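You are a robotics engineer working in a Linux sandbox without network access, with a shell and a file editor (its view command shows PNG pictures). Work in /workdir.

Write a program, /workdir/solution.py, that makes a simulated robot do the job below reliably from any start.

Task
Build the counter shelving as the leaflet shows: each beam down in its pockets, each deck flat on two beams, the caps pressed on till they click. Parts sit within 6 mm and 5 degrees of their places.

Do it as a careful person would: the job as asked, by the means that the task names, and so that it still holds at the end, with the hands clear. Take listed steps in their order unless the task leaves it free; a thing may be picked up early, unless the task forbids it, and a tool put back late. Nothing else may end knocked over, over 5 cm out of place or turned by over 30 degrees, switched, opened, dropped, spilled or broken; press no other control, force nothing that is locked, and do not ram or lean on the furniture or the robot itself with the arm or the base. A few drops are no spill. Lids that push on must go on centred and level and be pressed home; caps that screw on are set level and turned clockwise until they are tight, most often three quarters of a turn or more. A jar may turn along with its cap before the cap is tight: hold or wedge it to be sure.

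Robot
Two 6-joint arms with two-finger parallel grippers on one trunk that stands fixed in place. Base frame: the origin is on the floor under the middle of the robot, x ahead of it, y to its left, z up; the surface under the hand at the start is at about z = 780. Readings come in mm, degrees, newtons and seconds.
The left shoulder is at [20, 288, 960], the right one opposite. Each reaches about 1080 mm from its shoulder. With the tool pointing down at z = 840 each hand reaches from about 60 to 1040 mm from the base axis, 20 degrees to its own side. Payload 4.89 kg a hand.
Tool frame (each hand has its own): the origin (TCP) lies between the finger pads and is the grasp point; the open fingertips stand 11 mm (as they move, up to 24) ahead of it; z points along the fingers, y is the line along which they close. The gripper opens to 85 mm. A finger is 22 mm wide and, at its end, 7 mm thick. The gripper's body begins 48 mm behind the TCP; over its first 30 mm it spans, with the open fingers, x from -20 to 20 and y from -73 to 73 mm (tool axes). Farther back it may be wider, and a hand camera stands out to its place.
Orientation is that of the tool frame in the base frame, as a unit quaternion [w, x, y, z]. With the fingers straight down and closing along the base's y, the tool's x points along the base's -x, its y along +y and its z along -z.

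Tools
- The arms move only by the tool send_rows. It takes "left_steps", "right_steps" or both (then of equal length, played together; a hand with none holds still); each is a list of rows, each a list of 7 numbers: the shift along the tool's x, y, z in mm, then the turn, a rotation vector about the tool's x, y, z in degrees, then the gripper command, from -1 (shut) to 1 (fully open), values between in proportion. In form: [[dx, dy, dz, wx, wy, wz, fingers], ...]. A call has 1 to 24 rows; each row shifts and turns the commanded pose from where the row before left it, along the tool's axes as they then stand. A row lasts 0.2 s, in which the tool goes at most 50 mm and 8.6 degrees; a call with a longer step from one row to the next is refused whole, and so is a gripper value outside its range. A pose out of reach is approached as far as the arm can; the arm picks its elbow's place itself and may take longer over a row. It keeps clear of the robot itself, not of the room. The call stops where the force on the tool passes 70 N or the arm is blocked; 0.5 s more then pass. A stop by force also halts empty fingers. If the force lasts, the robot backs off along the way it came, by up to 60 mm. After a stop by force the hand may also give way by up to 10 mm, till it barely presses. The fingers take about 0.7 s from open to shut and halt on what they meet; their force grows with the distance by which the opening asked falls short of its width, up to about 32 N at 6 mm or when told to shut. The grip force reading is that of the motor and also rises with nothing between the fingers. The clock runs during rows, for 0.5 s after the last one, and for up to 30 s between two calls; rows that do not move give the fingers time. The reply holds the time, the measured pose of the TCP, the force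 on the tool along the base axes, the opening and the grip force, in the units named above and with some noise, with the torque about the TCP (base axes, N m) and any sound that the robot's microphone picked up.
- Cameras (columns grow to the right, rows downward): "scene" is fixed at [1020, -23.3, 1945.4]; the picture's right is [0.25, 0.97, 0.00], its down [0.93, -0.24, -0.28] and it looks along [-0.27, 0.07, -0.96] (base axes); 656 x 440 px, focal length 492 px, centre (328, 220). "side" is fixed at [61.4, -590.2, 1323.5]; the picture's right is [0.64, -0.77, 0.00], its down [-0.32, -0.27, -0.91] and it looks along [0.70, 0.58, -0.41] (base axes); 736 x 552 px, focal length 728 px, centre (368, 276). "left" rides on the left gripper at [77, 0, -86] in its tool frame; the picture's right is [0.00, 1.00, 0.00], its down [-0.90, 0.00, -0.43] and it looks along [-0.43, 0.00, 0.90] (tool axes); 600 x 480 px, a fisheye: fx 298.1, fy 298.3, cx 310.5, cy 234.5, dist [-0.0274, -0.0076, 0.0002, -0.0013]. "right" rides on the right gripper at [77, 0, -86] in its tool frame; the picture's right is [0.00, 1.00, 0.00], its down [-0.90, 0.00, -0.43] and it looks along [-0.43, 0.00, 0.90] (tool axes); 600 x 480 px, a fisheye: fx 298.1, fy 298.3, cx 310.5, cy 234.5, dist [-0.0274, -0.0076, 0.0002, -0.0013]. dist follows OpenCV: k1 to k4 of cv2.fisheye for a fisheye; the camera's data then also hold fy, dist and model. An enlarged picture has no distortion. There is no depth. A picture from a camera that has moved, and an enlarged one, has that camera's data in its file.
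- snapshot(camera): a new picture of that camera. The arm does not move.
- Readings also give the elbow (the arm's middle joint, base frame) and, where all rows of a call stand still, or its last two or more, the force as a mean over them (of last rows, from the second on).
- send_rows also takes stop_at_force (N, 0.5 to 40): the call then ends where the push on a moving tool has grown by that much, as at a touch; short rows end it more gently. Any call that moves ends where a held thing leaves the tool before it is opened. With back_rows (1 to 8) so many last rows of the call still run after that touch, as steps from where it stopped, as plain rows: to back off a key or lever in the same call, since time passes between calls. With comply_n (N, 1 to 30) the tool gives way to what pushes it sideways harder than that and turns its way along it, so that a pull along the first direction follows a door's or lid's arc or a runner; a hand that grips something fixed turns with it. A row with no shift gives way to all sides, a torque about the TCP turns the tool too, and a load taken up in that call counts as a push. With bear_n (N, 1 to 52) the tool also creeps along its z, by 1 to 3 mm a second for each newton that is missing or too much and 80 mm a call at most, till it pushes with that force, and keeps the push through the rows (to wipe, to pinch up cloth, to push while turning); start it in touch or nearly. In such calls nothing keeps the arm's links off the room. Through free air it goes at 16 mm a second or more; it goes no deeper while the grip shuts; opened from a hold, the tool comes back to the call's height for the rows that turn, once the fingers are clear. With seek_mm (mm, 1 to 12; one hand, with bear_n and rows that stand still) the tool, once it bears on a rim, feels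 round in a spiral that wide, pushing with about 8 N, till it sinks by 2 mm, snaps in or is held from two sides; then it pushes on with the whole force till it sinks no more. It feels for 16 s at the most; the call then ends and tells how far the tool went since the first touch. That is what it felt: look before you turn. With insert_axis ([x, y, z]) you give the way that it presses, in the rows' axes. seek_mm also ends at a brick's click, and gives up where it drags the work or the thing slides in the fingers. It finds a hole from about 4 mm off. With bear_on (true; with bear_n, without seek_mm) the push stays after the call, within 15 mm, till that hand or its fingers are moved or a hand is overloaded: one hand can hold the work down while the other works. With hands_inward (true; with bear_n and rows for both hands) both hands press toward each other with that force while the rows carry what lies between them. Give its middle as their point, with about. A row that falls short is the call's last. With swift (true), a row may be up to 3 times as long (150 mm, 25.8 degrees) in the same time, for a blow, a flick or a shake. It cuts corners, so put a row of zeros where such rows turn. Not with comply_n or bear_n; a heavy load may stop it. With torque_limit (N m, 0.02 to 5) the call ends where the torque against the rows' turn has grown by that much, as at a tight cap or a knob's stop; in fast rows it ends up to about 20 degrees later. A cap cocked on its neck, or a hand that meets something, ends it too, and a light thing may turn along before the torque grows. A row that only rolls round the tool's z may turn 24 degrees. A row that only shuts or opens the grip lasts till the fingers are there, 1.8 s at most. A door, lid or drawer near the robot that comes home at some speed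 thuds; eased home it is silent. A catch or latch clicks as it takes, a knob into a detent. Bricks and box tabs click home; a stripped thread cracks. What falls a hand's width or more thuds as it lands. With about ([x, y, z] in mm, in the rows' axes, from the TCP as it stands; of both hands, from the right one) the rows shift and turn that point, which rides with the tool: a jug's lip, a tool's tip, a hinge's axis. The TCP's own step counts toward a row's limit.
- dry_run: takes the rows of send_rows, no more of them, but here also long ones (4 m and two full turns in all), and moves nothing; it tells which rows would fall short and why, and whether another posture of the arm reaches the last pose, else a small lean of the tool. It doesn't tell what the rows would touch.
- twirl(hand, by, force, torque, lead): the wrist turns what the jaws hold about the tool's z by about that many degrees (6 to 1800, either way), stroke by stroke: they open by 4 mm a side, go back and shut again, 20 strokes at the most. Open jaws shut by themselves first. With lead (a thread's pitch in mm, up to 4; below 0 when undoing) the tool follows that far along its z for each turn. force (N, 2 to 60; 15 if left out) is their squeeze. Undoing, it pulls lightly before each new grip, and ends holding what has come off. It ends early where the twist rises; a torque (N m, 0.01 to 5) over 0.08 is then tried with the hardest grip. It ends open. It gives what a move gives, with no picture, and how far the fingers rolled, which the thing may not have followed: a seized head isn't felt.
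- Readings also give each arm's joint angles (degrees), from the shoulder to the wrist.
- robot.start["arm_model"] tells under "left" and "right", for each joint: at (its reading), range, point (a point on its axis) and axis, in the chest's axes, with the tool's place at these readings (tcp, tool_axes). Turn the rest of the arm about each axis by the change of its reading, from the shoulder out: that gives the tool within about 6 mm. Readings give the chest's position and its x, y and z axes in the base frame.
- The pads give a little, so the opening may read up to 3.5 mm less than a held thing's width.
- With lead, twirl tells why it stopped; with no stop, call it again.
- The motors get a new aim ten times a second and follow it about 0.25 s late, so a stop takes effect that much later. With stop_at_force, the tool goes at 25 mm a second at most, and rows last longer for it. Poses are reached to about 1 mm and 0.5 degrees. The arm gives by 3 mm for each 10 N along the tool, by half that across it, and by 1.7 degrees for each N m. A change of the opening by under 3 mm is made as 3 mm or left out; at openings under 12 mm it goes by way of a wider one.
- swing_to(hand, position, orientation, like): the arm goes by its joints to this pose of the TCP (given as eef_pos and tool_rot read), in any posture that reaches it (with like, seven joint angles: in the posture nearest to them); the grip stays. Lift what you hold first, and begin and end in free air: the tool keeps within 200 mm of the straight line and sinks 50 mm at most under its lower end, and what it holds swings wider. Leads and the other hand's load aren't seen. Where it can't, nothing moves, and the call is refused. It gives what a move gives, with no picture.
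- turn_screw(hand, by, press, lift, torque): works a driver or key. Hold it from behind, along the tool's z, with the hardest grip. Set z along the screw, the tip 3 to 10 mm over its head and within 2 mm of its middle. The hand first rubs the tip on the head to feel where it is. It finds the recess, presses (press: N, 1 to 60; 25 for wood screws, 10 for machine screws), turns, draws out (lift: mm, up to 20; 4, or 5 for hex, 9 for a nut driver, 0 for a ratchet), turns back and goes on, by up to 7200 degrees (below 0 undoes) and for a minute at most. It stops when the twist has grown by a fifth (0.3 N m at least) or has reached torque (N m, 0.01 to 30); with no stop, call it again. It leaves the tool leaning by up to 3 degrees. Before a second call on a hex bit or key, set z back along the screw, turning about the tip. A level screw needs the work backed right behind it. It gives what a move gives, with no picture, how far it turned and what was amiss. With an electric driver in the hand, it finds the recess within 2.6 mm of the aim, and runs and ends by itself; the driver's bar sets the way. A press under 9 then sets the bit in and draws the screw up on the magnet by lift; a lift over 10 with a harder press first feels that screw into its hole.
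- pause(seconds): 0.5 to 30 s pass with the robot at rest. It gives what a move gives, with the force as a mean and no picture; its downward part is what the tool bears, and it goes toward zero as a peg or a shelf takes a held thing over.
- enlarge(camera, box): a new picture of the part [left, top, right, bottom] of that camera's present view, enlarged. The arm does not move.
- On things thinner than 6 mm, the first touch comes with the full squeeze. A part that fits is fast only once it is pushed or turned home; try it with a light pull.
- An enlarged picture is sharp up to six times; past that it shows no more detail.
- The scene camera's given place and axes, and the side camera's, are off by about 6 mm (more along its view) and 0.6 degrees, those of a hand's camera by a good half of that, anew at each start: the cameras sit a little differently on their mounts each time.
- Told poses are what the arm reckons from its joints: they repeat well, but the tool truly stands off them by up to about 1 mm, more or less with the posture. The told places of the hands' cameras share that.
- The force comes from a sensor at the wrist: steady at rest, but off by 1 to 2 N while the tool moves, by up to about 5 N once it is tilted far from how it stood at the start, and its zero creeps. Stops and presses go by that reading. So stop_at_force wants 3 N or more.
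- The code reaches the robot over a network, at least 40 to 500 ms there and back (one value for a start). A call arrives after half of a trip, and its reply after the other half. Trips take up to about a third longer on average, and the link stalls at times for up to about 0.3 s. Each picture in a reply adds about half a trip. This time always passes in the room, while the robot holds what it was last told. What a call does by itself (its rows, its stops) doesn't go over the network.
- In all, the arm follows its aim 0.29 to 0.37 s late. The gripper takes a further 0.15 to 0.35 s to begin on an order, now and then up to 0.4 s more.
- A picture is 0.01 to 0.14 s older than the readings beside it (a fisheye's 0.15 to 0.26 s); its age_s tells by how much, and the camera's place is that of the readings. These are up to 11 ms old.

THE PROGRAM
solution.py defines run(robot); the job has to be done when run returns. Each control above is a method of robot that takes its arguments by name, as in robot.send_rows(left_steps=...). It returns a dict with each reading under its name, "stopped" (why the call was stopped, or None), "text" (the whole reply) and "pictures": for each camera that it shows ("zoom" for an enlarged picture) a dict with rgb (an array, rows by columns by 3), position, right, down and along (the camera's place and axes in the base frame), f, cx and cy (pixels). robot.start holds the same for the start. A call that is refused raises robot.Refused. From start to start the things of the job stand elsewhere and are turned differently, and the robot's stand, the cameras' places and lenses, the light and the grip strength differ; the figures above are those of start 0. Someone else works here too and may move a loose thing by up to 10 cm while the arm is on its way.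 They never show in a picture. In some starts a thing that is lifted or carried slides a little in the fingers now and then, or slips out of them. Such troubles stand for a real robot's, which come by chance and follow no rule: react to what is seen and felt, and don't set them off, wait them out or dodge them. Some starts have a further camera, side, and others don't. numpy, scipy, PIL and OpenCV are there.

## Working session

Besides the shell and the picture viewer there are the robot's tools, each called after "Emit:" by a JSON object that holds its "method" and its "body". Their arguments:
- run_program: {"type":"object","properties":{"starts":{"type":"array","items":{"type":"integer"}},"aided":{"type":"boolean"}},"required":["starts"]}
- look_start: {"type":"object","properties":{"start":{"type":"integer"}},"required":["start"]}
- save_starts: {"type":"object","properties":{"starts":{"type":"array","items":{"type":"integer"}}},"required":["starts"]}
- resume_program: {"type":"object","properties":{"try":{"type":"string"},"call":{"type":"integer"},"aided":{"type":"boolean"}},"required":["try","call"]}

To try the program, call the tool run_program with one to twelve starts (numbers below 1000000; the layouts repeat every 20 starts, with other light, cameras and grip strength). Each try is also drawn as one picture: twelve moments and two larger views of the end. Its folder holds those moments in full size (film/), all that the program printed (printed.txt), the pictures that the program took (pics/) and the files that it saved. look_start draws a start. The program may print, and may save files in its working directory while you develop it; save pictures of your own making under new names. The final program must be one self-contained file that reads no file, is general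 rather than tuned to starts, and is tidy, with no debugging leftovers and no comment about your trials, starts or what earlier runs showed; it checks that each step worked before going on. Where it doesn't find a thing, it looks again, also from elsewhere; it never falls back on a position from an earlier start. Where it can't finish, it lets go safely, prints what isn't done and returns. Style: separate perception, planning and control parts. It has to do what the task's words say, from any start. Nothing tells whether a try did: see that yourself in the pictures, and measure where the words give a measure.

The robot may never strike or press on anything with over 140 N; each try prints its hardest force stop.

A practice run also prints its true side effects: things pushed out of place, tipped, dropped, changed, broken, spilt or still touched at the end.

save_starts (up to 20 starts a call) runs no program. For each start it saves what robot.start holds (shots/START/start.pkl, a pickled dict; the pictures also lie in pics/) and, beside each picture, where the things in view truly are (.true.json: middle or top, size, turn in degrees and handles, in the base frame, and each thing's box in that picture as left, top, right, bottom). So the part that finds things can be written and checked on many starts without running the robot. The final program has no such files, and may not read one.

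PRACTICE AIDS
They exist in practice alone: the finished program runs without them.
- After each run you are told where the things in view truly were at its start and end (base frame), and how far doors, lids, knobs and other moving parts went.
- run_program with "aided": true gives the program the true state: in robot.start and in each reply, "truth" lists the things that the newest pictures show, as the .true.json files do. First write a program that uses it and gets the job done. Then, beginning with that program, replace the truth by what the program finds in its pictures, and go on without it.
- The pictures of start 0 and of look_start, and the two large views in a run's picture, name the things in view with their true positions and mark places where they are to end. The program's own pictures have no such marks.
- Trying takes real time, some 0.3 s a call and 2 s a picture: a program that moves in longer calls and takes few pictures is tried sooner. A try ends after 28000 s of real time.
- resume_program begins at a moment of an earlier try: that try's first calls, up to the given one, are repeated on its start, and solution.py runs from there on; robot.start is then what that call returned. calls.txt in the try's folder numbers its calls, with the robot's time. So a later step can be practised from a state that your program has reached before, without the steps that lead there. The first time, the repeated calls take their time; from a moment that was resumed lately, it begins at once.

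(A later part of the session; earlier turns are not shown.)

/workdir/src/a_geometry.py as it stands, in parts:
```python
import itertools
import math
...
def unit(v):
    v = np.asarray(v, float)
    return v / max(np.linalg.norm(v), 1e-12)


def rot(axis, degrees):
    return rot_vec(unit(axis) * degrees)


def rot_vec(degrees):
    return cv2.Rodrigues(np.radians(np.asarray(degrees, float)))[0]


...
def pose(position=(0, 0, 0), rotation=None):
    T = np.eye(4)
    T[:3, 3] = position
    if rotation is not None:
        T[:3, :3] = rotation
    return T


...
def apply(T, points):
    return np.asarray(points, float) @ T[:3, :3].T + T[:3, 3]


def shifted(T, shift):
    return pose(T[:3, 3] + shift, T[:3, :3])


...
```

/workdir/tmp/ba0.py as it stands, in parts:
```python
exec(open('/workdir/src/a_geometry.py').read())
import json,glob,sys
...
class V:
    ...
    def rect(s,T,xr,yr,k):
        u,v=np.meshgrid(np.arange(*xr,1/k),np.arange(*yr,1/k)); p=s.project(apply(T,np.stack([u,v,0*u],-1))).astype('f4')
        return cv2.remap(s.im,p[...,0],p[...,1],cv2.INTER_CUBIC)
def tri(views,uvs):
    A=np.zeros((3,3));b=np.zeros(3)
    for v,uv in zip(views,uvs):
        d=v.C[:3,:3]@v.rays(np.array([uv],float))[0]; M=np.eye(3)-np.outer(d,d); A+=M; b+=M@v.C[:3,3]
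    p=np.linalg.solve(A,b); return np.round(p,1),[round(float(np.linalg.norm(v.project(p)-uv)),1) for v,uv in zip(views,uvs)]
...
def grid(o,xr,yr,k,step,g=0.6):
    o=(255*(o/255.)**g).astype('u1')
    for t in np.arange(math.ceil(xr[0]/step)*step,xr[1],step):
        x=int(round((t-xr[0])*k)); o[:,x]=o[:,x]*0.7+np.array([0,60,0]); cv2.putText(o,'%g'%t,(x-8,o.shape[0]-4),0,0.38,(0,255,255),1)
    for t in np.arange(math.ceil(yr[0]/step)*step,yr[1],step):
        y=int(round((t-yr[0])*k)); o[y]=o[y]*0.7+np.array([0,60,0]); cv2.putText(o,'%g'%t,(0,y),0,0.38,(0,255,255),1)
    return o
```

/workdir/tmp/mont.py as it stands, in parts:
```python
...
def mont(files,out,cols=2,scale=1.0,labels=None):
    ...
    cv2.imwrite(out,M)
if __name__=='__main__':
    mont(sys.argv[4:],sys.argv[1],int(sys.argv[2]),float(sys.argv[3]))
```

```bash
cd /workdir && cat > tmp/ba1.py <<'E'
exec(open('/workdir/tmp/ba0.py').read())
from scipy.sparse import coo_matrix
from scipy.sparse.csgraph import connected_components
import time
def delta(p): return pose(p[:3],rot_vec(p[3:6]))
def tracks(views):
    sift=cv2.SIFT_create(1500,contrastThreshold=0.02); cl=cv2.createCLAHE(2.0,(4,4))
    feats=[]
    for v in views:
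        g=cl.apply(cv2.cvtColor(v.im,cv2.COLOR_BGR2GRAY))
        k,d=sift.detectAndCompute(g,None)
        feats.append((v.rays(np.array([p.pt for p in k])-0.25),d))
    off=np.cumsum([0]+[len(f[0]) for f in feats]); links=[]
    for i,j in itertools.combinations(range(len(views)),2):
        m=[(a.queryIdx,a.trainIdx) for a,b in cv2.BFMatcher().knnMatch(feats[i][1],feats[j][1],k=2) if a.distance<0.75*b.distance]
        if not m: continue
        m=np.array(m); a=feats[i][0][m[:,0]]@views[i].told[:3,:3].T; b=feats[j][0][m[:,1]]@views[j].told[:3,:3].T
        base=views[j].told[:3,3]-views[i].told[:3,3]; n=np.cross(a,b); s=np.linalg.norm(n,axis=1)
        ta=(np.cross(base,b)*n).sum(1)/s**2; tb=(np.cross(base,a)*n).sum(1)/s**2
        ok=(np.abs(n@base)/s<6+0.02*ta)&(ta>200)&(tb>200)&(ta<1200)&(s>0.08)
        links.append(m[ok]+[off[i],off[j]])
    L=np.vstack(links); N=off[-1]
    _,lab=connected_components(coo_matrix((np.ones(len(L)),L.T),(N,N)),directed=False)
    vi=np.repeat(np.arange(len(views)),np.diff(off)); rays=np.vstack([f[0] for f in feats])
    keep=np.bincount(lab)[lab]>=2
    return vi[keep],rays[keep],np.unique(lab[keep],return_inverse=True)[1]
def resid(Cs,vi,rays,ti):
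    d=np.einsum('nij,nj->ni',Cs[vi,:3,:3],rays); o=Cs[vi,:3,3]
    M=np.eye(3)-d[:,:,None]*d[:,None,:]; A=np.zeros((ti.max()+1,3,3))+1e-9*np.eye(3); b=np.zeros((ti.max()+1,3))
    np.add.at(A,ti,M); np.add.at(b,ti,np.einsum('nij,nj->ni',M,o))
    P=np.linalg.solve(A,b[...,None])[...,0]; r=P[ti]-o
    return 500*(r/np.linalg.norm(r,axis=1,keepdims=True)-d),P
def calib(views,cam,jit=False):
    vi,rays,ti=tracks(views); nc=max(cam)+1
    p=np.zeros(6*nc+(6*len(views) if jit else 0))
    prior=np.r_[np.tile([3,3,3,.3,.3,.3],nc),np.tile([.4,.4,.4,.04,.04,.04],len(views) if jit else 0)]
    Cs=lambda p: np.array([v.told@delta(p[6*c:6*c+6]+(p[6*nc+6*i:6*nc+6*i+6] if jit else 0)) for i,(v,c) in enumerate(zip(views,cam))])
    for sc in (3,1,0.6):
        p=optimize.least_squares(lambda p:np.r_[resid(Cs(p),vi,rays,ti)[0].ravel(),0.5*p/prior],p,loss='cauchy',f_scale=sc,max_nfev=15).x
        e=np.linalg.norm(resid(Cs(p),vi,rays,ti)[0],axis=1)
        worst=np.zeros(ti.max()+1); np.maximum.at(worst,ti,e); k=worst[ti]<3*sc
        vi,rays,ti=vi[k],rays[k],np.unique(ti[k],return_inverse=True)[1]
    print('obs',len(vi),np.bincount(vi),'med',np.median(e).round(2),np.round(p[:6*nc],2))
    if jit: print(np.round(p[6*nc:].reshape(-1,6),2))
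    return p,Cs(p)
if __name__=='__main__':
  for run in ('007_start0','007_start19'):
    fs=sorted(glob.glob(f'/workdir/runs/{run}/pics/*zoom.png')); vs=[V(f) for f in fs]
    t=time.time()
    calib(vs[:6],[0]*6); calib(vs[6:],[0]*6); print(time.time()-t); calib(vs,[0]*6+[1]*6); calib(vs,[0]*6+[1]*6,True)
    mont(fs,f'/workdir/tmp/m_{run}.png',4,0.7,list(range(12)))
E
python3 tmp/ba1.py
```

```text
obs 1345 [246 189 133 184 259 334] med 0.28 [ 2.99  0.52 -7.45 -0.16 -0.02  0.38]
obs 1824 [287 275 226 248 412 376] med 0.24 [-1.3   0.27 -0.58 -0.1  -0.21  0.16]
1.7287921905517578
obs 3184 [234 243 128 187 247 329 278 297 213 260 387 381] med 0.28 [ 3.    0.29 -5.89 -0.19 -0.02  0.16 -1.24  0.44 -5.67 -0.07 -0.22  0.2 ]
obs 3186 [233 246 129 187 247 330 277 297 213 260 387 380] med 0.24 [ 3.12  0.07 -5.25 -0.22 -0.03  0.18 -1.37  0.65 -5.2  -0.06 -0.2   0.22]
[[-0.03  0.15  0.11 -0.01  0.   -0.  ]
 [-0.05 -0.06  0.04 -0.    0.04  0.01]
 [-0.1  -0.25  0.    0.02 -0.01  0.02]
 [ 0.09  0.12  0.24 -0.01 -0.   -0.01]
 [ 0.37  0.11 -0.25  0.02 -0.07 -0.02]
 [-0.13 -0.11 -0.22 -0.02  0.01  0.  ]
 [ 0.02  0.1  -0.03  0.01  0.   -0.  ]
 [-0.11 -0.02  0.1  -0.01  0.01  0.01]
 [-0.01 -0.05 -0.01 -0.01  0.   -0.06]
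 [ 0.26 -0.05  0.12  0.   -0.1  -0.  ]
 [ 2.13  0.13 -0.09  0.01 -0.31  0.05]
 [-0.38 -0.09 -0.11 -0.01  0.01 -0.  ]]
obs 693 [106  92  79  94 154 168] med 0.24 [ 0.67 -3.13 -0.55 -0.04 -0.02  0.03]
obs 415 [ 73  41  63  64  73 101] med 0.37 [-0.4   4.62  0.08  0.26  0.22 -0.15]
1.4826240539550781
obs 1176 [103 102  85  99 148 169  76  60  74  73  77 110] med 0.32 [ 0.69 -2.97  1.85 -0.03 -0.02  0.07 -0.4   4.42 -2.01  0.24  0.22 -0.11]
obs 1186 [103 103  86  99 148 169  78  60  76  75  77 112] med 0.31 [ 0.68 -2.92  2.19 -0.03 -0.01  0.02 -0.61  4.21 -1.8   0.22  0.23 -0.12]
[[ 0.04 -0.    0.21 -0.02  0.    0.02]
 [-0.1   0.1   0.19  0.02  0.01  0.01]
 [-0.07  0.12 -0.19  0.   -0.01 -0.02]
 [ 0.15 -0.04 -0.07 -0.01 -0.01  0.01]
 [-0.07 -0.07  0.06 -0.    0.01 -0.  ]
 [ 0.07 -0.14 -0.16  0.01  0.   -0.02]
 [ 0.06 -0.32  0.67 -0.01  0.    0.03]
 [-0.05  0.37 -0.23 -0.   -0.05  0.02]
 [ 0.33  0.35 -0.09  0.01  0.01 -0.01]
 [ 0.01 -0.51  0.12 -0.01  0.01 -0.04]
 [-0.3   0.15 -0.18  0.   -0.01  0.01]
 [-0.05 -0.11  0.06  0.01  0.02 -0.01]]
```

View /workdir/tmp/m_007_start19.png

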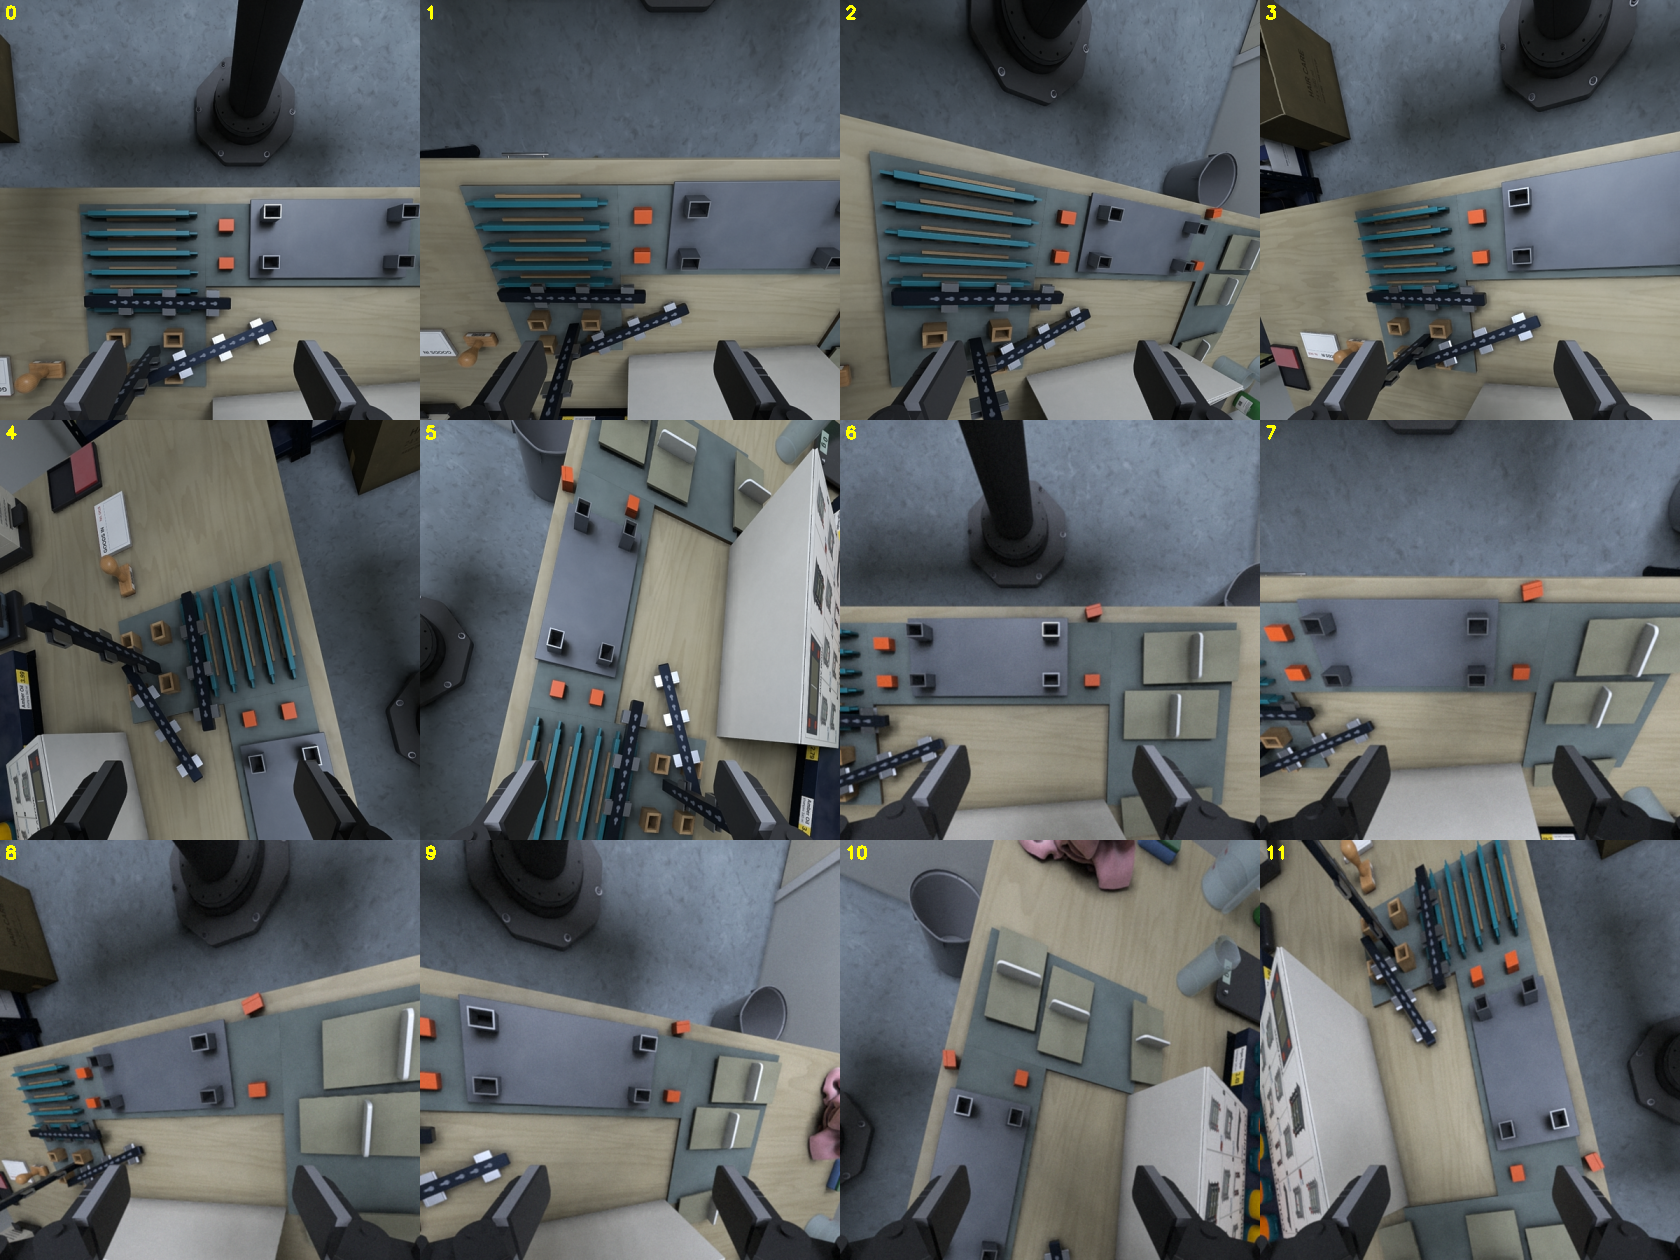

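```bash
cd /workdir && cat > tmp/v2.py <<'E'
exec(open('/workdir/tmp/ba0.py').read())
def delta(p): return pose(p[:3],rot_vec(p[3:6]))
CAM=pose([77,0,-86],np.column_stack([[0,1,0],[-0.9027,0,-0.4303],[-0.4303,0,0.9027]]))
D={'right':[3.05,0.2,-5.5,-0.2,-0.02,0.17],'left':[-1.3,0.5,-5.3,-0.06,-0.2,0.2]}
ims=[]
for f,side in (('runs/005_start0/pics/003_zoom.png','right'),('runs/006_start0/pics/043_zoom.png','left')):
    v=V(f); v.C=CAM@delta(D[side])
    T=pose([11,0,0],np.column_stack([Y,-Z,-X]))
    for xr in ((-62,-30),(30,62)):
        ims.append(grid(v.rect(T,xr,(-25,35),10),xr,(-25,35),10,5))
mont(ims,'tmp/m1.png',4,1,['R','R','L','L'])
vs=[V(f'runs/005_start0/pics/{n:03d}_zoom.png') for n in (8,10,12,15,18,21)]
for v in vs: v.C=v.told@delta(D['right'])
print(tri([vs[0],vs[1]],[(316,236),(276,337)]),tri([vs[0],vs[2]],[(258,418),(311,326)]),tri([vs[0],vs[3]],[(258,418),(427,282)]),tri([vs[0],vs[3]],[(346,143),(123,293)]))
E
python3 tmp/v2.py
```

```text
(array([ 687.4, -221.9,  821.9]), [0.2, 0.7]) (array([ 794.9, -256.7,  836. ]), [0.3, 1.2]) (array([ 795.8, -256.7,  831.1]), [1.1, 1.2]) (array([ 633. , -204. ,  825.2]), [0.1, 0.1])
```

View /workdir/tmp/m1.png

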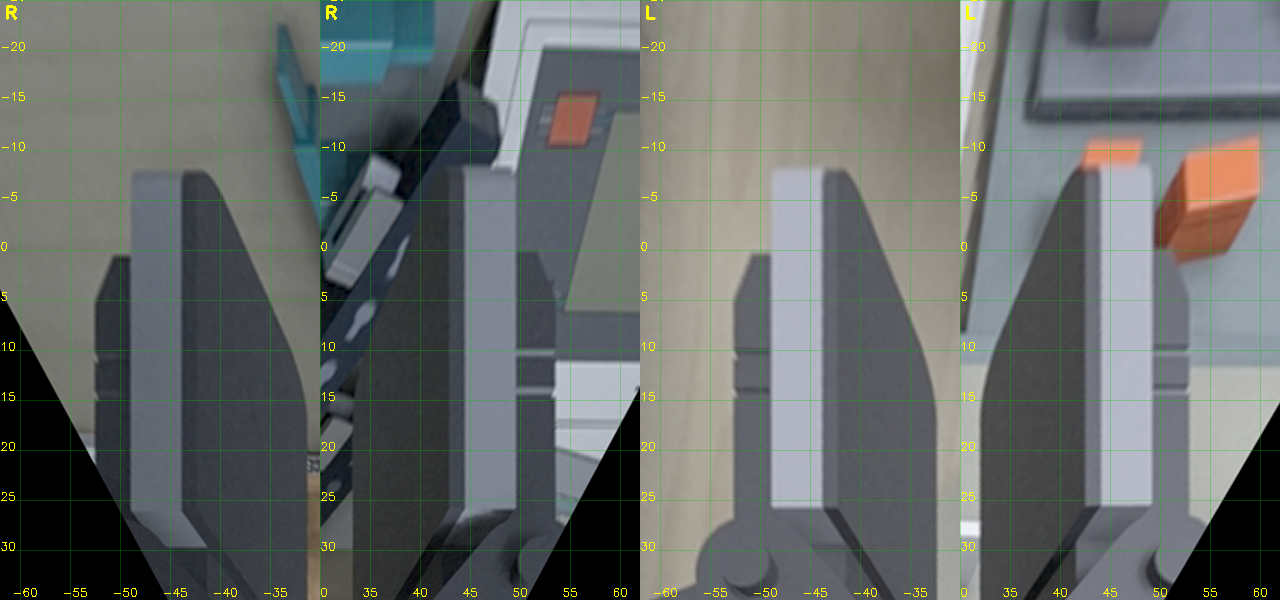

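```bash
cd /workdir && cat > tmp/v3.py <<'E'
exec(open('/workdir/tmp/v2.py').read().split('ims=[]')[0])
vs=[V(f'runs/005_start0/pics/{n:03d}_zoom.png') for n in (8,10,12,15,18,21)]
for v in vs: v.C=v.told@delta(D['right'])
a,b=np.array([633.,-204.0,825.0]),np.array([795.8,-256.7,831.0])
zz=unit(a-b); xx=unit(np.cross(Z,zz)); yy=np.cross(zz,xx)
c=np.array([726,-234,821.]); c=a-zz*((a-c)@zz)
print('first keyhole z',(a-c)@zz, yy)
T=pose(c,np.column_stack([zz,xx,np.cross(zz,xx)]))
ims=[grid(vs[0].rect(T,(-135,135),(-26,26),6),(-135,135),(-26,26),6,10,0.5)]
T2=shifted(T,-1.5*Z)
ims.append(np.hstack([grid(vs[2].rect(T2,(-100,-40),(-26,26),10),(-100,-40),(-26,26),10,5,0.5),grid(vs[1].rect(T2,(0,100),(-26,26),10),(0,100),(-26,26),10,5,0.5)]))
n=xx if xx[1]<0 else -xx
T3=pose(c-7*Z+22*n,np.column_stack([zz,-yy,np.cross(zz,-yy)]))
ims.append(grid(vs[3].rect(T3,(-135,135),(-20,20),6),(-135,135),(-20,20),6,10,0.5))
W=max(i.shape[1] for i in ims)
cv2.imwrite('tmp/m1.png',np.vstack([np.pad(i,((0,4),(0,W-i.shape[1]),(0,0))) for i in ims]))
E
python3 tmp/v3.py
```

```text
first keyhole z 97.51874976112629 [-0.03333888  0.01079213  0.99938584]
```

View /workdir/tmp/m1.png

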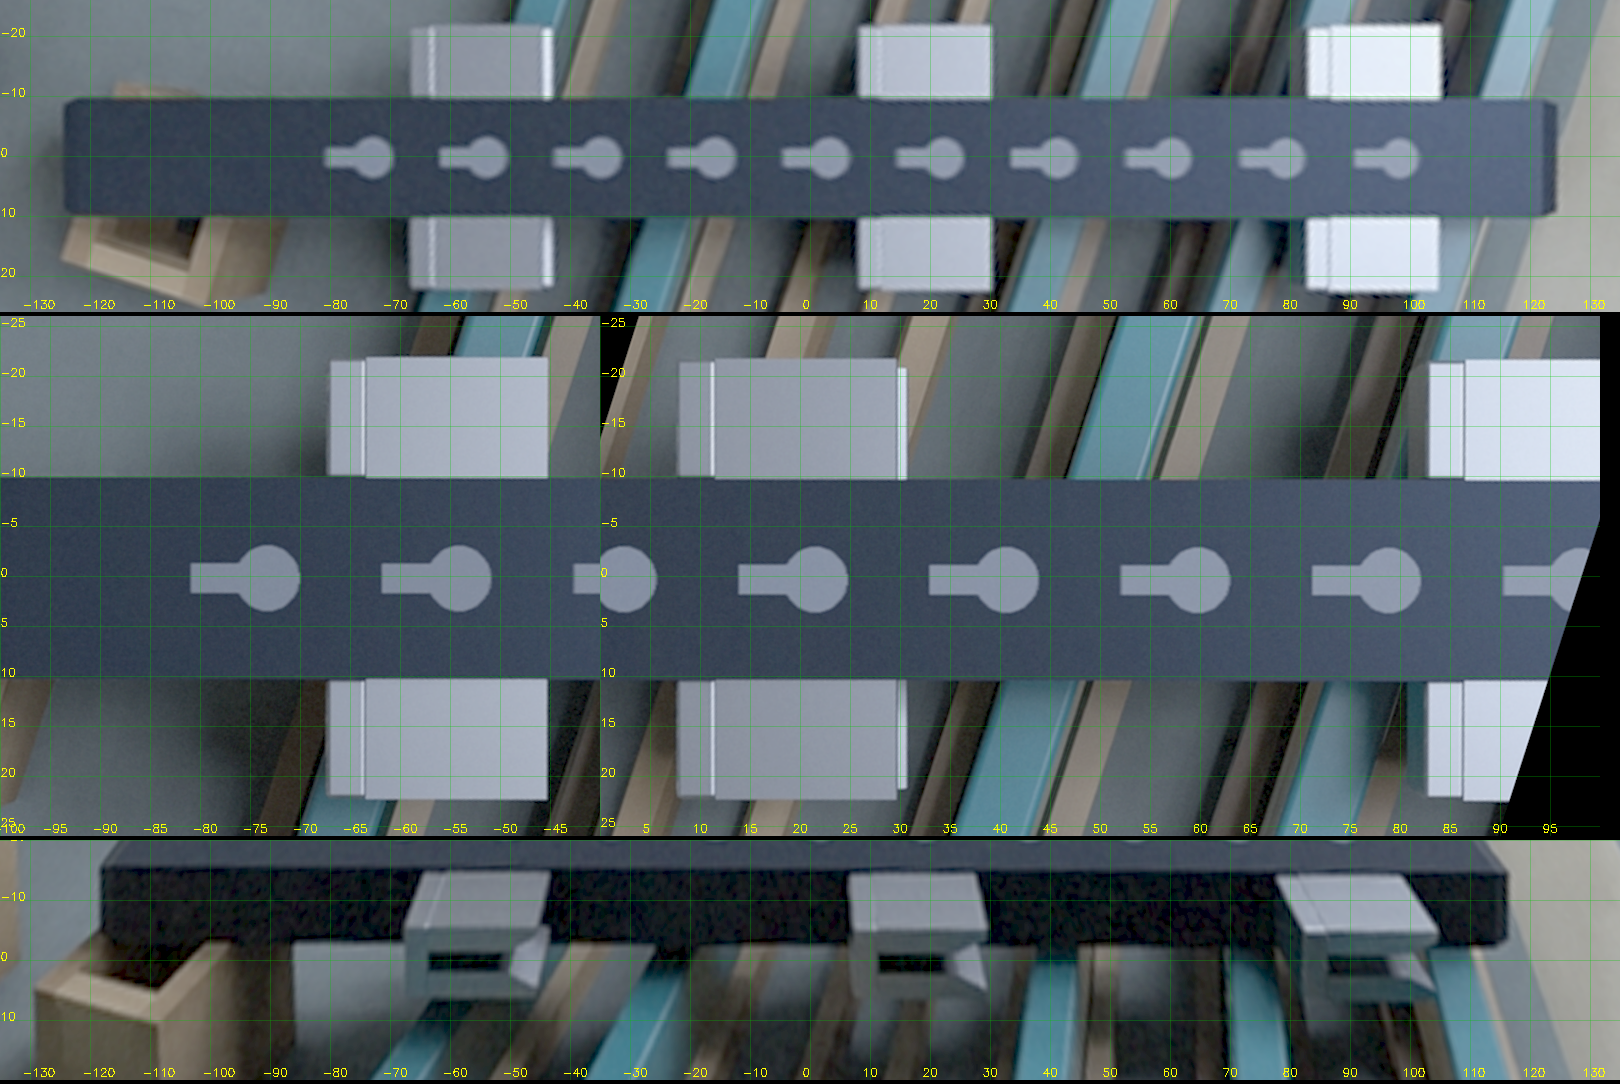

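```bash
cd /workdir
cat > tmp/v4.py <<'E'
exec(open('/workdir/tmp/v2.py').read().split('ims=[]')[0])
vs=[V(f'runs/005_start0/pics/{n:03d}_zoom.png') for n in (8,10,12,15,18,21)]
for v in vs: v.C=v.told@delta(D['right'])
ls=[V(f'runs/005_start0/pics/{n:03d}_zoom.png') for n in (25,27,30,32)]
for v in ls: v.C=v.told@delta(D['left'])
print('rear-left socket rim corners',tri([ls[1],ls[2]],[(237,366),(254,394)]),tri([ls[1],ls[2]],[(380,479),(361,423)]), tri([ls[1],ls[2]],[(238,65),(239,286)]))
print('plate corner',tri([ls[0],ls[1]],[(524,377),(439,526)]))
for uv in [(78,176),(126,213),(481,177),(531,214),(80,324),(127,360),(479,325),(526,361)]: print(onz(ls[0],uv,832))
for uv in [(76,159),(531,160),(80,378),(524,377)]: print(onz(ls[0],uv,796))
print('holders',[onz(vs[0],uv,818) for uv in [(206,447),(251,487),(363,449),(417,489),(207,553),(259,593)]])
print('rails',[onz(vs[0],uv,794) for uv in [(212,266),(393,266),(212,272),(212,289),(212,295)]])
print('mat',[onz(vs[0],uv,788) for uv in [(136,102),(470,100),(467,318),(599,318)]],'table edge',onz(vs[0],(300,58),780))
ims=[]
def R(v,T,xr,yr,k,st): ims.append(grid(v.rect(T,xr,yr,k),xr,yr,k,st,0.5))
R(ls[1],pose([0,0,832],np.column_stack([Y,X,-Z])),(185,235),(690,735),10,5)
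R(vs[4],pose([613.5,0,0],np.column_stack([Y,Z,X])),(-340,-290),(778,823),10,5)
R(vs[5],pose([0,-328.5,0],np.column_stack([X,-Z,Y])),(595,645),(-823,-778),10,5)
R(ls[3],pose([605,0,0],np.column_stack([Y,Z,X])),(335,435),(780,835),5,5)
R(ls[2],pose([625,0,0],np.column_stack([Y,Z,X])),(185,235),(785,840),10,5)
R(vs[0],pose([0,0,806],np.column_stack([Y,X,-Z])),(-107,-57),(612,657),10,5)
mont(ims,'tmp/m1.png',3,1,['socket','beam','beam end','deck','socket side','cap'])
E
python3 tmp/v4.py
```

```text
rear-left socket rim corners (array([688. , 194.9, 830.1]), [1.3, 1.0]) (array([710. , 222.5, 829.8]), [2.7, 1.9]) (array([630. , 194.9, 829.8]), [1.8, 1.7])
plate corner (array([726.2, 237.5, 794.3]), [0.7, 1.9])
[606.9 -21.  832. ]
[626.9   4.4 832. ]
[609.2 196.  832. ]
[629.2 223.1 832. ]
[687.  -22.3 832. ]
[707.   3. 832.]
[689.1 195.7 832. ]
[709.  221.6 832. ]
[589.6 -37.7 796. ]
[592.5 239.  796. ]
[724.3 -39.2 796. ]
[725.4 236.7 796. ]
holders [array([ 818.6, -290.9,  818. ]), array([ 844.4, -262.9,  818. ]), array([ 820.2, -192.4,  818. ]), array([ 846. , -158.2,  818. ]), array([ 887.2, -291.3,  818. ]), array([ 913.7, -258.4,  818. ])]
rails [array([ 704.8, -289.8,  794. ]), array([ 705.3, -169.9,  794. ]), array([ 708.8, -289.8,  794. ]), array([ 720.1, -290. ,  794. ]), array([ 724.1, -290.1,  794. ])]
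mat [array([ 596.2, -339.7,  788. ]), array([ 595.9, -118.7,  788. ]), array([ 740.6, -118.4,  788. ]), array([740.9, -29. , 788. ])] table edge [ 565. -231.  780.]
```

View /workdir/tmp/m1.png

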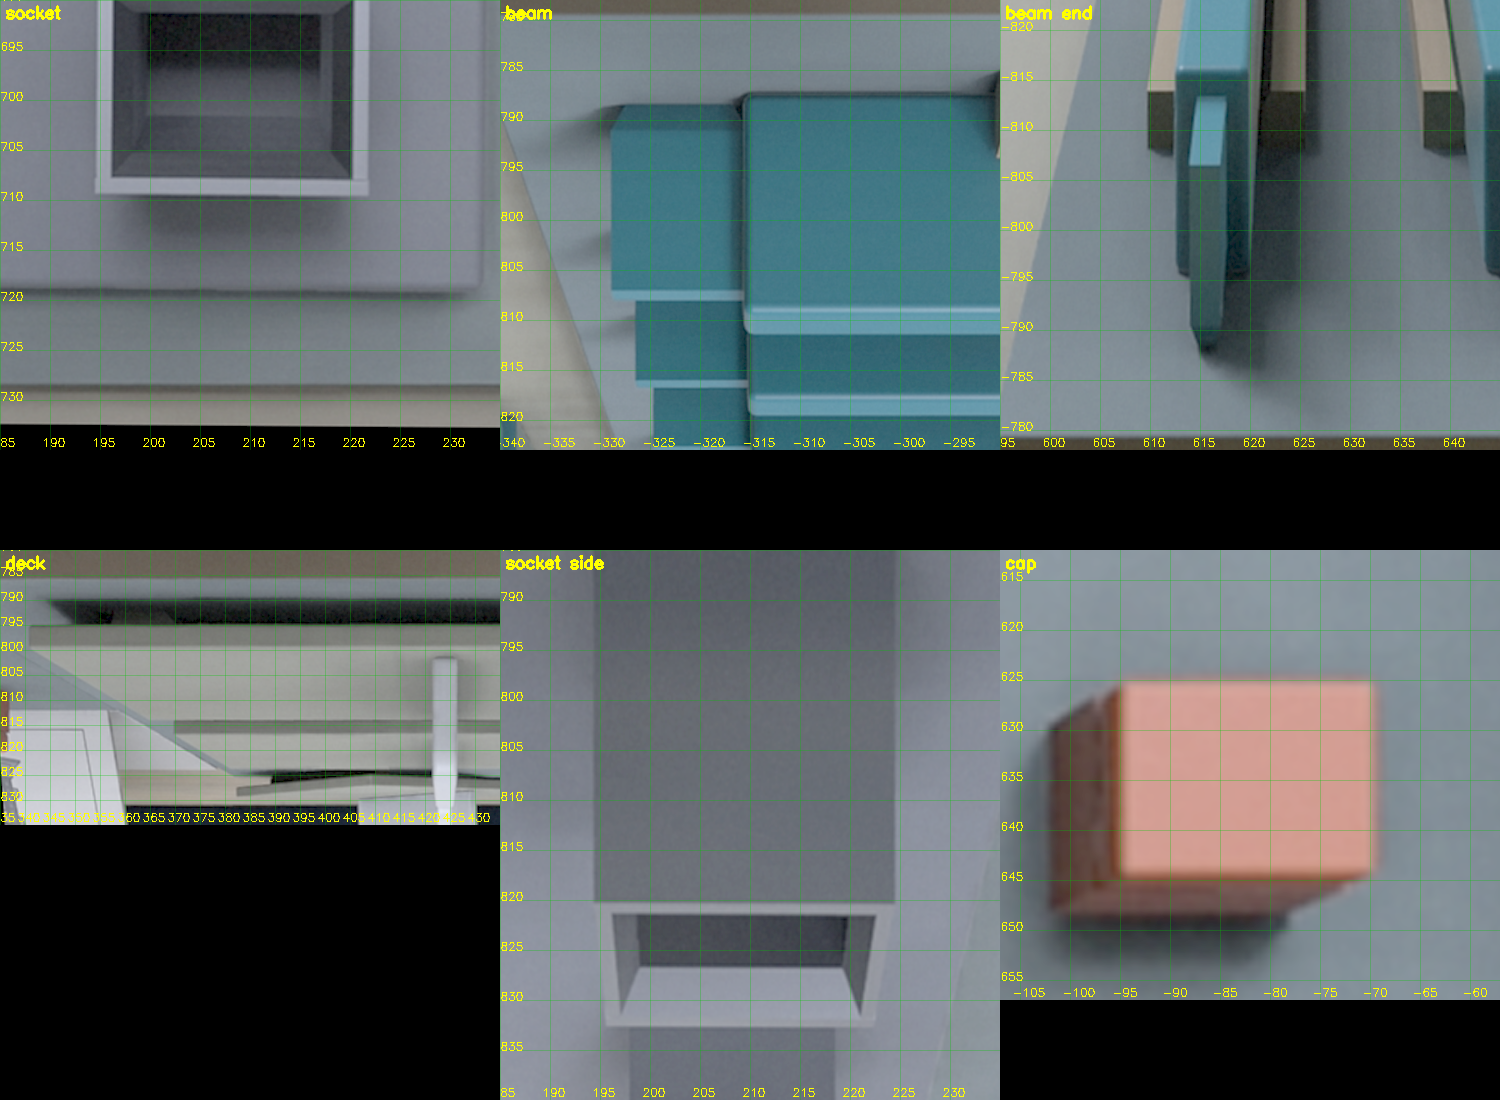

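```bash
cd /workdir
ls -l --time-style=full-iso runs/007_start*/ | cut -c30-; ls -l --time-style=full-iso solution.py
```

```text
762 1970-01-01 00:00:00.000000000 +0000 calls.txt
096 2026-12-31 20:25:43.090023533 +0000 film
427 1970-01-01 00:00:00.000000000 +0000 film.png
096 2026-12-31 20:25:34.036469190 +0000 pics
315 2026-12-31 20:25:36.616771506 +0000 printed.txt
906 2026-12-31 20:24:28.518020807 +0000 solution.py



760 1970-01-01 00:00:00.000000000 +0000 calls.txt
096 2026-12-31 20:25:37.418023325 +0000 film
720 1970-01-01 00:00:00.000000000 +0000 film.png
096 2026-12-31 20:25:28.206899247 +0000 pics
350 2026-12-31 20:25:30.486836391 +0000 printed.txt
906 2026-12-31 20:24:28.737435482 +0000 solution.py
-rw-r--r-- 1 agent agent 7906 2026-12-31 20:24:01.246019810 +0000 solution.py
```

```bash
cd /workdir && cat > src/c_shapes.py <<'E'


# ---------------------------------------------------------------- shapes (mm)

CORNER_SIGNS = np.array(list(itertools.product((-1, 1), repeat=3)), float)
FACE_CORNERS = [(0, 1, 3, 2), (4, 6, 7, 5), (0, 4, 5, 1), (2, 3, 7, 6), (0, 2, 6, 4), (1, 5, 7, 3)]

# What sets a surface off from its surroundings, as weights on log red, green and blue.
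ANY = np.zeros(3)
LIGHT = np.ones(3) / 3
DARK = -LIGHT
TEAL = np.array([-1.0, 0.5, 0.5])
ORANGE = np.array([1.0, -0.5, -0.5]) * 0.6


def block(x, y, z):
    return np.array(list(itertools.product(sorted(x), sorted(y), sorted(z))), float)


def box(half_x, half_y, z):
    return block((-half_x, half_x), (-half_y, half_y), z)


def tapered(half_low, half_high, z):
    corners = box(1, 1, z)
    corners[0::2, :2] *= half_low
    corners[1::2, :2] *= half_high
    return corners


def planes_of(corners):
    """Outward planes (normal, offset) of a six-sided piece."""
    faces = corners[FACE_CORNERS]
    normals = np.cross(faces[:, 2] - faces[:, 0], faces[:, 3] - faces[:, 1])
    normals /= np.linalg.norm(normals, axis=1, keepdims=True)
    middles = faces.mean(1)
    normals *= np.sign(((middles - corners.mean(0)) * normals).sum(1))[:, None]
    return np.column_stack([normals, (normals * middles).sum(1)])


def fill(corners, radius):
    """Spheres (x, y, z, r) that stand in for a box."""
    low, high = corners.min(0), corners.max(0)
    radius = min(radius, (high - low).min() / 2)
    rows = [np.linspace(a + radius, b - radius, 1 + math.ceil((b - a - 2 * radius) / max(1.2 * radius, 4.5) - 0.01))
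            for a, b in zip(low, high)]
    return np.array([[*p, radius] for p in itertools.product(*rows)])


class Shape:
    """A rigid thing: solid pieces, and points on the edges that show in pictures.

    An edge point has a place, a tangent, the normals of its two faces, the way out of the
    surface and the surface's contrast. Outline points show only where one face is turned away."""

    def __init__(self, kind, solids, spacing=6.0, symmetries=None):
        self.kind, self.solids, self.spacing = kind, np.array(solids), spacing
        self.planes = np.array([planes_of(c) for c in solids])
        self.symmetries = [pose(rotation=R) for R in symmetries or (np.eye(3), rot(Z, 180))]
        self.edges = np.zeros((0, 20))
        self.spheres = np.zeros((0, 4))

    def line(self, a, b, face, other, out, contrast, outline, detail=0.0):
        a, b = np.asarray(a, float), np.asarray(b, float)
        count = max(1, round(np.linalg.norm(b - a) / self.spacing))
        rows = [[*(a + (b - a) * (i + 0.5) / count), *unit(b - a), *face, *other, *unit(out), *contrast, outline, detail]
                for i in range(count)]
        self.edges = np.vstack([self.edges, rows])

    def outline(self, corners, contrast, shortest=3.5, without=()):
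        normals = planes_of(corners)[:, :3]
        for i, j in itertools.combinations(range(6), 2):
            ends = corners[sorted(set(FACE_CORNERS[i]) & set(FACE_CORNERS[j]))]
            if len(ends) == 2 and np.linalg.norm(ends[1] - ends[0]) >= shortest and not {i, j} & set(without):
                self.line(*ends, normals[i], normals[j], normals[i] + normals[j], contrast, True)

    def patch(self, points, normal, contrast, detail=0.0, closed=True, hole=False):
        """The border of a flat patch; detail is its least size, for views too coarse to show it."""
        points = np.asarray(points, float)
        for a, b in list(zip(points, np.roll(points, -1, 0)))[:None if closed else -1]:
            out = np.cross(b - a, normal)
            out *= np.sign(out @ (a - points.mean(0))) * (-1 if hole else 1)
            self.line(a, b, normal, normal, out, contrast, False, detail)


POST_LENGTH, POCKET_FLOOR, POCKET_HEIGHT, LEVEL_PITCH = 250.0, 62.0, 18.0, 75.0
SOCKET_X, SOCKET_Y, SOCKET_DEPTH, PLATE_THICKNESS, MAT_THICKNESS = 40.0, 110.0, 36.0, 6.0, 8.0
BEAM_HEIGHT, DECK_CLEAT, CAP_HEIGHT = 22.0, 7.0, 18.0


def post_shape():
    """Origin in the middle, z toward the top end, x toward the pockets."""
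    pockets = [block((10 * s, 22 * s), (-6, 6), (-67 + LEVEL_PITCH * k, -45 + LEVEL_PITCH * k))
               for k in range(3) for s in (-1, 1)]
    shape = Shape("post", [box(10, 7, (-125, 125))] + pockets, 7.0)
    shape.outline(box(10, 7, (-122.5, 122.5)), DARK, without=(4, 5))
    shape.outline(tapered((9, 6), (10, 7), (-125, -122.5)), DARK)
    shape.outline(tapered((10, 7), (9, 6), (122.5, 125)), DARK)
    for pocket in pockets:
        shape.outline(pocket, ANY)
    for side, k in itertools.product((-1, 1), range(10)):
        z, y = -73.0 + 19 * k, 7.0 * side
        head = [(3.5 * math.sin(a), y, z - 3.5 * math.cos(a)) for a in np.radians([45, 135, 225, 315])]
        shape.patch(np.array(head) * [1.29, 1, 1.29] - [0, 0, 0.29 * z], side * Y, LIGHT, 5.0, closed=False)
        shape.line((-1.5, y, z - 7.6), (1.5, y, z - 7.6), side * Y, side * Y, -Z, LIGHT, False, 3.0)
    shape.spheres = np.vstack([fill(shape.solids[0], 7)] + [fill(p, 6) for p in pockets])
    return shape


def beam_shape():
    """Origin in the middle, x along the beam, z up. The end tabs are flush with the underside."""
    tabs = [block((85.5 * s, 98.5 * s), (-1.5, 1.5), (-11, 8)) for s in (-1, 1)]
    shape = Shape("beam", [box(85.5, 4, (-11, 11))] + tabs, 5.0)
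    shape.outline(box(85.4, 3.85, (-10.85, 10.85)), TEAL, without=(0, 1))
    for s, tab in zip((-1, 1), tabs):
        shape.outline(block((86 * s, 98.4 * s), (-1.4, 1.4), (-10.5, 8)), TEAL, 2.0, without=((1 - s) // 2,))
    shape.spheres = np.vstack([fill(shape.solids[0], 4)] + [fill(t, 1.5) for t in tabs])
    return shape


def deck_shape():
    """Origin in the middle of the plate's underside, x along the deck, z up."""
    plate, handle, cleats = box(84, 44, (0, 4)), box(2.5, 38, (4, 30)), box(70, 35, (-DECK_CLEAT, 0))
    shape = Shape("deck", [plate, handle, cleats], 7.0)
    shape.patch(plate[[1, 3, 7, 5]], Z, ANY)
    shape.outline(box(2.4, 32, (4, 30)), LIGHT, without=(2, 3))
    shape.outline(box(2.4, 38, (4, 24)), LIGHT, without=(4, 5))
    shape.spheres = np.vstack([fill(box(84, 44, (-2, 6)), 4), fill(handle, 2.5)])
    return shape


def cap_shape():
    """Origin in the middle, x along the long side, z toward the closed top."""
    shape = Shape("cap", [box(13, 10, (-9, 9))], 3.5)
    shape.outline(box(12.9, 9.9, (-9, 8.8)), ORANGE)
    shape.spheres = fill(shape.solids[0], 5)
    return shape


def base_shape():
    """Origin in the middle of the plate's top, y along the shelving."""
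    plate = box(67, 138, (-PLATE_THICKNESS, 0))
    sockets = [box(10.8, 13.8, (0, SOCKET_DEPTH)) + (SOCKET_X * i, SOCKET_Y * j, 0)
               for i in (-1, 1) for j in (-1, 1)]
    shape = Shape("base", [plate] + sockets, 5.0)
    for socket in sockets:
        middle = socket[1::2].mean(0)
        shape.patch(socket[[1, 3, 7, 5]], Z, ANY)
        shape.patch(box(9.3, 12.3, (0, 0))[[1, 3, 7, 5]] + middle, Z, LIGHT, 2.0, hole=True)
        shape.outline(socket, ANY, without=(5,))
    shape.spacing = 16.0
    shape.outline(plate, ANY, without=(4,))
    return shape


POST, BEAM, DECK, CAP, BASE = post_shape(), beam_shape(), deck_shape(), cap_shape(), base_shape()

MAX_OPENING = 85.0
CAMERA_MOUNT = pose((77, 0, -86), np.column_stack([Y, (-0.9027, 0, -0.4303), (-0.4303, 0, 0.9027)]))


def fingertip(opening):
    """How far the fingertips stand ahead of the TCP."""
    return 24.8 - 57.0 + math.sqrt(57.0 ** 2 - (opening / 2 - 5.2) ** 2) + 0.7 * opening / MAX_OPENING


def hand_blocks(opening):
    """The gripper's pieces, each with the radius of the spheres that fill it."""
    half, tip = opening / 2, fingertip(opening)
    elbow, elbow_z = 61 + 12 * math.sin(opening / MAX_OPENING * math.pi / 2), -61 - 0.3 * opening
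    pieces = [(box(20, 42, (-100, -47)), 14), (block((-55, -30), (-17, 17), (-119, -81)), 12),
              (block((64, 97), (-15, 15), (-115, -82)), 14), (block((37, 68), (-6, 6), (-124, -102)), 6)]
    for s in (-1, 1):
        middle = (half + 29 + elbow) / 2
        pieces += [(block((-11, 11), (s * half, s * (half + 6.6)), (tip - 37.5, tip)), 3.3),
                   (block((-7.5, 7.5), (s * (half + 5), s * (half + 12.5)), (tip - 40, tip - 6)), 3.8),
                   (block((-19, 19), (s * (half + 1), s * (half + 30)), (tip - 54, tip - 38)), 8),
                   (block((-15, 15), (s * (middle - 18), s * (middle + 4)), (elbow_z + 6, tip - 50)), 9),
                   (block((-15, 15), (s * 40, s * elbow), (elbow_z - 12, elbow_z + 12)), 10)]
    return pieces


@functools.lru_cache(None)
def hand_spheres(opening):
    body = [[0, 0, z, 39.0] for z in np.linspace(-125, -262, 8)] + [[0, 0, -108, 30.0]]
    return np.vstack([fill(c, r) for c, r in hand_blocks(opening)] + [body])


@functools.lru_cache(None)
def hand_shape(opening):
    """The gripper as something that hides things in pictures."""
    half, tip = opening / 2, fingertip(opening)
    links = [block((-20, 20), (-half - 12, half + 12), (-50, -50.1 + max(0.2, 42 + tip - 32 - 0.25 * opening)))]
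    return Shape("hand", [c for c, _ in hand_blocks(opening)] + [box(39, 39, (-300, -100))] + links[:0])


def finger_shape(opening):
    """The light flanks of the open pads, which the hand's camera always sees."""
    shape = Shape("fingers", [box(1, 1, (-60, -58))], 3.0)
    back = fingertip(opening) - 37.5
    for s in (-1, 1):
        inner, outer = s * (opening / 2 + 1.4), s * (opening / 2 + 6.5)
        shape.line((11, inner, back + 2), (11, inner, back + 31), X, X, -s * Y, LIGHT, False)
        shape.line((11, outer, back + 2), (11, outer, back + 22), X, X, s * Y, LIGHT, False)
        for _ in range(3):
            shape.line((11, inner + s, back), (11, outer - s, back), X, X, -Z, ANY, False)
    return shape


class Thing:
    """A shape at a pose in the base frame."""

    def __init__(self, shape, T, score=1.0):
        self.shape, self.T, self.score = shape, T, score

    @property
    def at(self):
        return self.T[:3, 3]

    def planes(self):
        normals = self.shape.planes[..., :3] @ self.T[:3, :3].T
        return np.concatenate([normals, self.shape.planes[..., 3:] + (normals @ self.at)[..., None]], -1)

    def corners(self):
        return apply(self.T, self.shape.solids.reshape(-1, 3))

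    def spheres(self):
        return moved(self.T, self.shape.spheres)


def moved(T, spheres):
    return np.column_stack([apply(T, spheres[:, :3]), spheres[:, 3]])


class Solids:
    """Things merged for distance and line-of-sight questions."""

    def __init__(self, things):
        self.planes = np.concatenate([t.planes() for t in things]) if things else np.zeros((0, 6, 4))

    @staticmethod
    def distances(planes, points):
        d = (points @ planes[..., :3].reshape(-1, 3).T - planes[..., 3].ravel()).reshape(len(points), -1, 6)
        outside = np.maximum(d, 0)
        return np.sqrt(np.einsum("ijk,ijk->ij", outside, outside)) + np.minimum(d.max(2), 0)

    def near(self, points, reach):
        middle = (points.min(0) + points.max(0)) / 2
        reach += np.linalg.norm(points - middle, axis=1).max()
        return self.planes[self.distances(self.planes, middle[None])[0] < reach] if len(self.planes) else self.planes

    def clearance(self, spheres, enough=30.0):
        """Least distance between the spheres and the solids, counted up to enough."""
        planes = self.near(spheres[:, :3], spheres[:, 3].max() + enough)
        if not len(planes):
            return enough
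        return min(enough, float((self.distances(planes, spheres[:, :3]).min(1) - spheres[:, 3]).min()))

    def hide(self, eye, points, skin=0.4):
        """Whether a solid, shrunk by skin, lies between the eye and each point."""
        if not len(self.planes) or not len(points):
            return np.zeros(len(points), bool)
        normals = self.planes[..., :3].reshape(-1, 3)
        start = normals @ eye - self.planes[..., 3].ravel() + skin
        rate = (points - eye) @ normals.T
        rate[np.abs(rate) < 1e-9] = 1e-9
        t = -start / rate
        enter = np.where(rate < 0, t, 0).reshape(len(points), -1, 6).max(2)
        leave = np.where(rate > 0, t, 1).reshape(len(points), -1, 6).min(2)
        return (np.maximum(enter, 0) < np.minimum(leave, 1)).any(1)
E
sed -i 's/^import itertools/import functools\nimport itertools/' src/a_geometry.py
python3 - <<'E'
import re
s=open('/workdir/src/c_shapes.py').read()
a=s.index('    half, tip = opening / 2, fingertip(opening)\n    links')
b=s.index('def finger_shape')
s=s[:a]+'''    links = [block((-20, 20), (s * 6, s * (opening / 2 + 10)), (-50, fingertip(opening) - 38)) for s in (-1, 1)]
    return Shape("hand", [c for c, _ in hand_blocks(opening)] + links + [box(39, 39, (-300, -100))])


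'''+s[b:]
open('/workdir/src/c_shapes.py','w').write(s)
exec(open('/workdir/src/a_geometry.py').read()); exec(s)
print([(w,round(fingertip(w),1)) for w in (0,10,20,30,50,70,85.2)])
print(len(hand_spheres(30)),[(x.kind,len(x.edges),len(x.spheres)) for x in (POST,BEAM,DECK,CAP,BASE)])
E
```

```text
[(0, 24.6), (10, 24.9), (20, 24.8), (30, 24.2), (50, 21.7), (70, 17.0), (85.2, 11.5)]
265 [('post', 428, 78), ('beam', 172, 180), ('deck', 122, 732), ('cap', 72, 36), ('base', 398, 0)]
```

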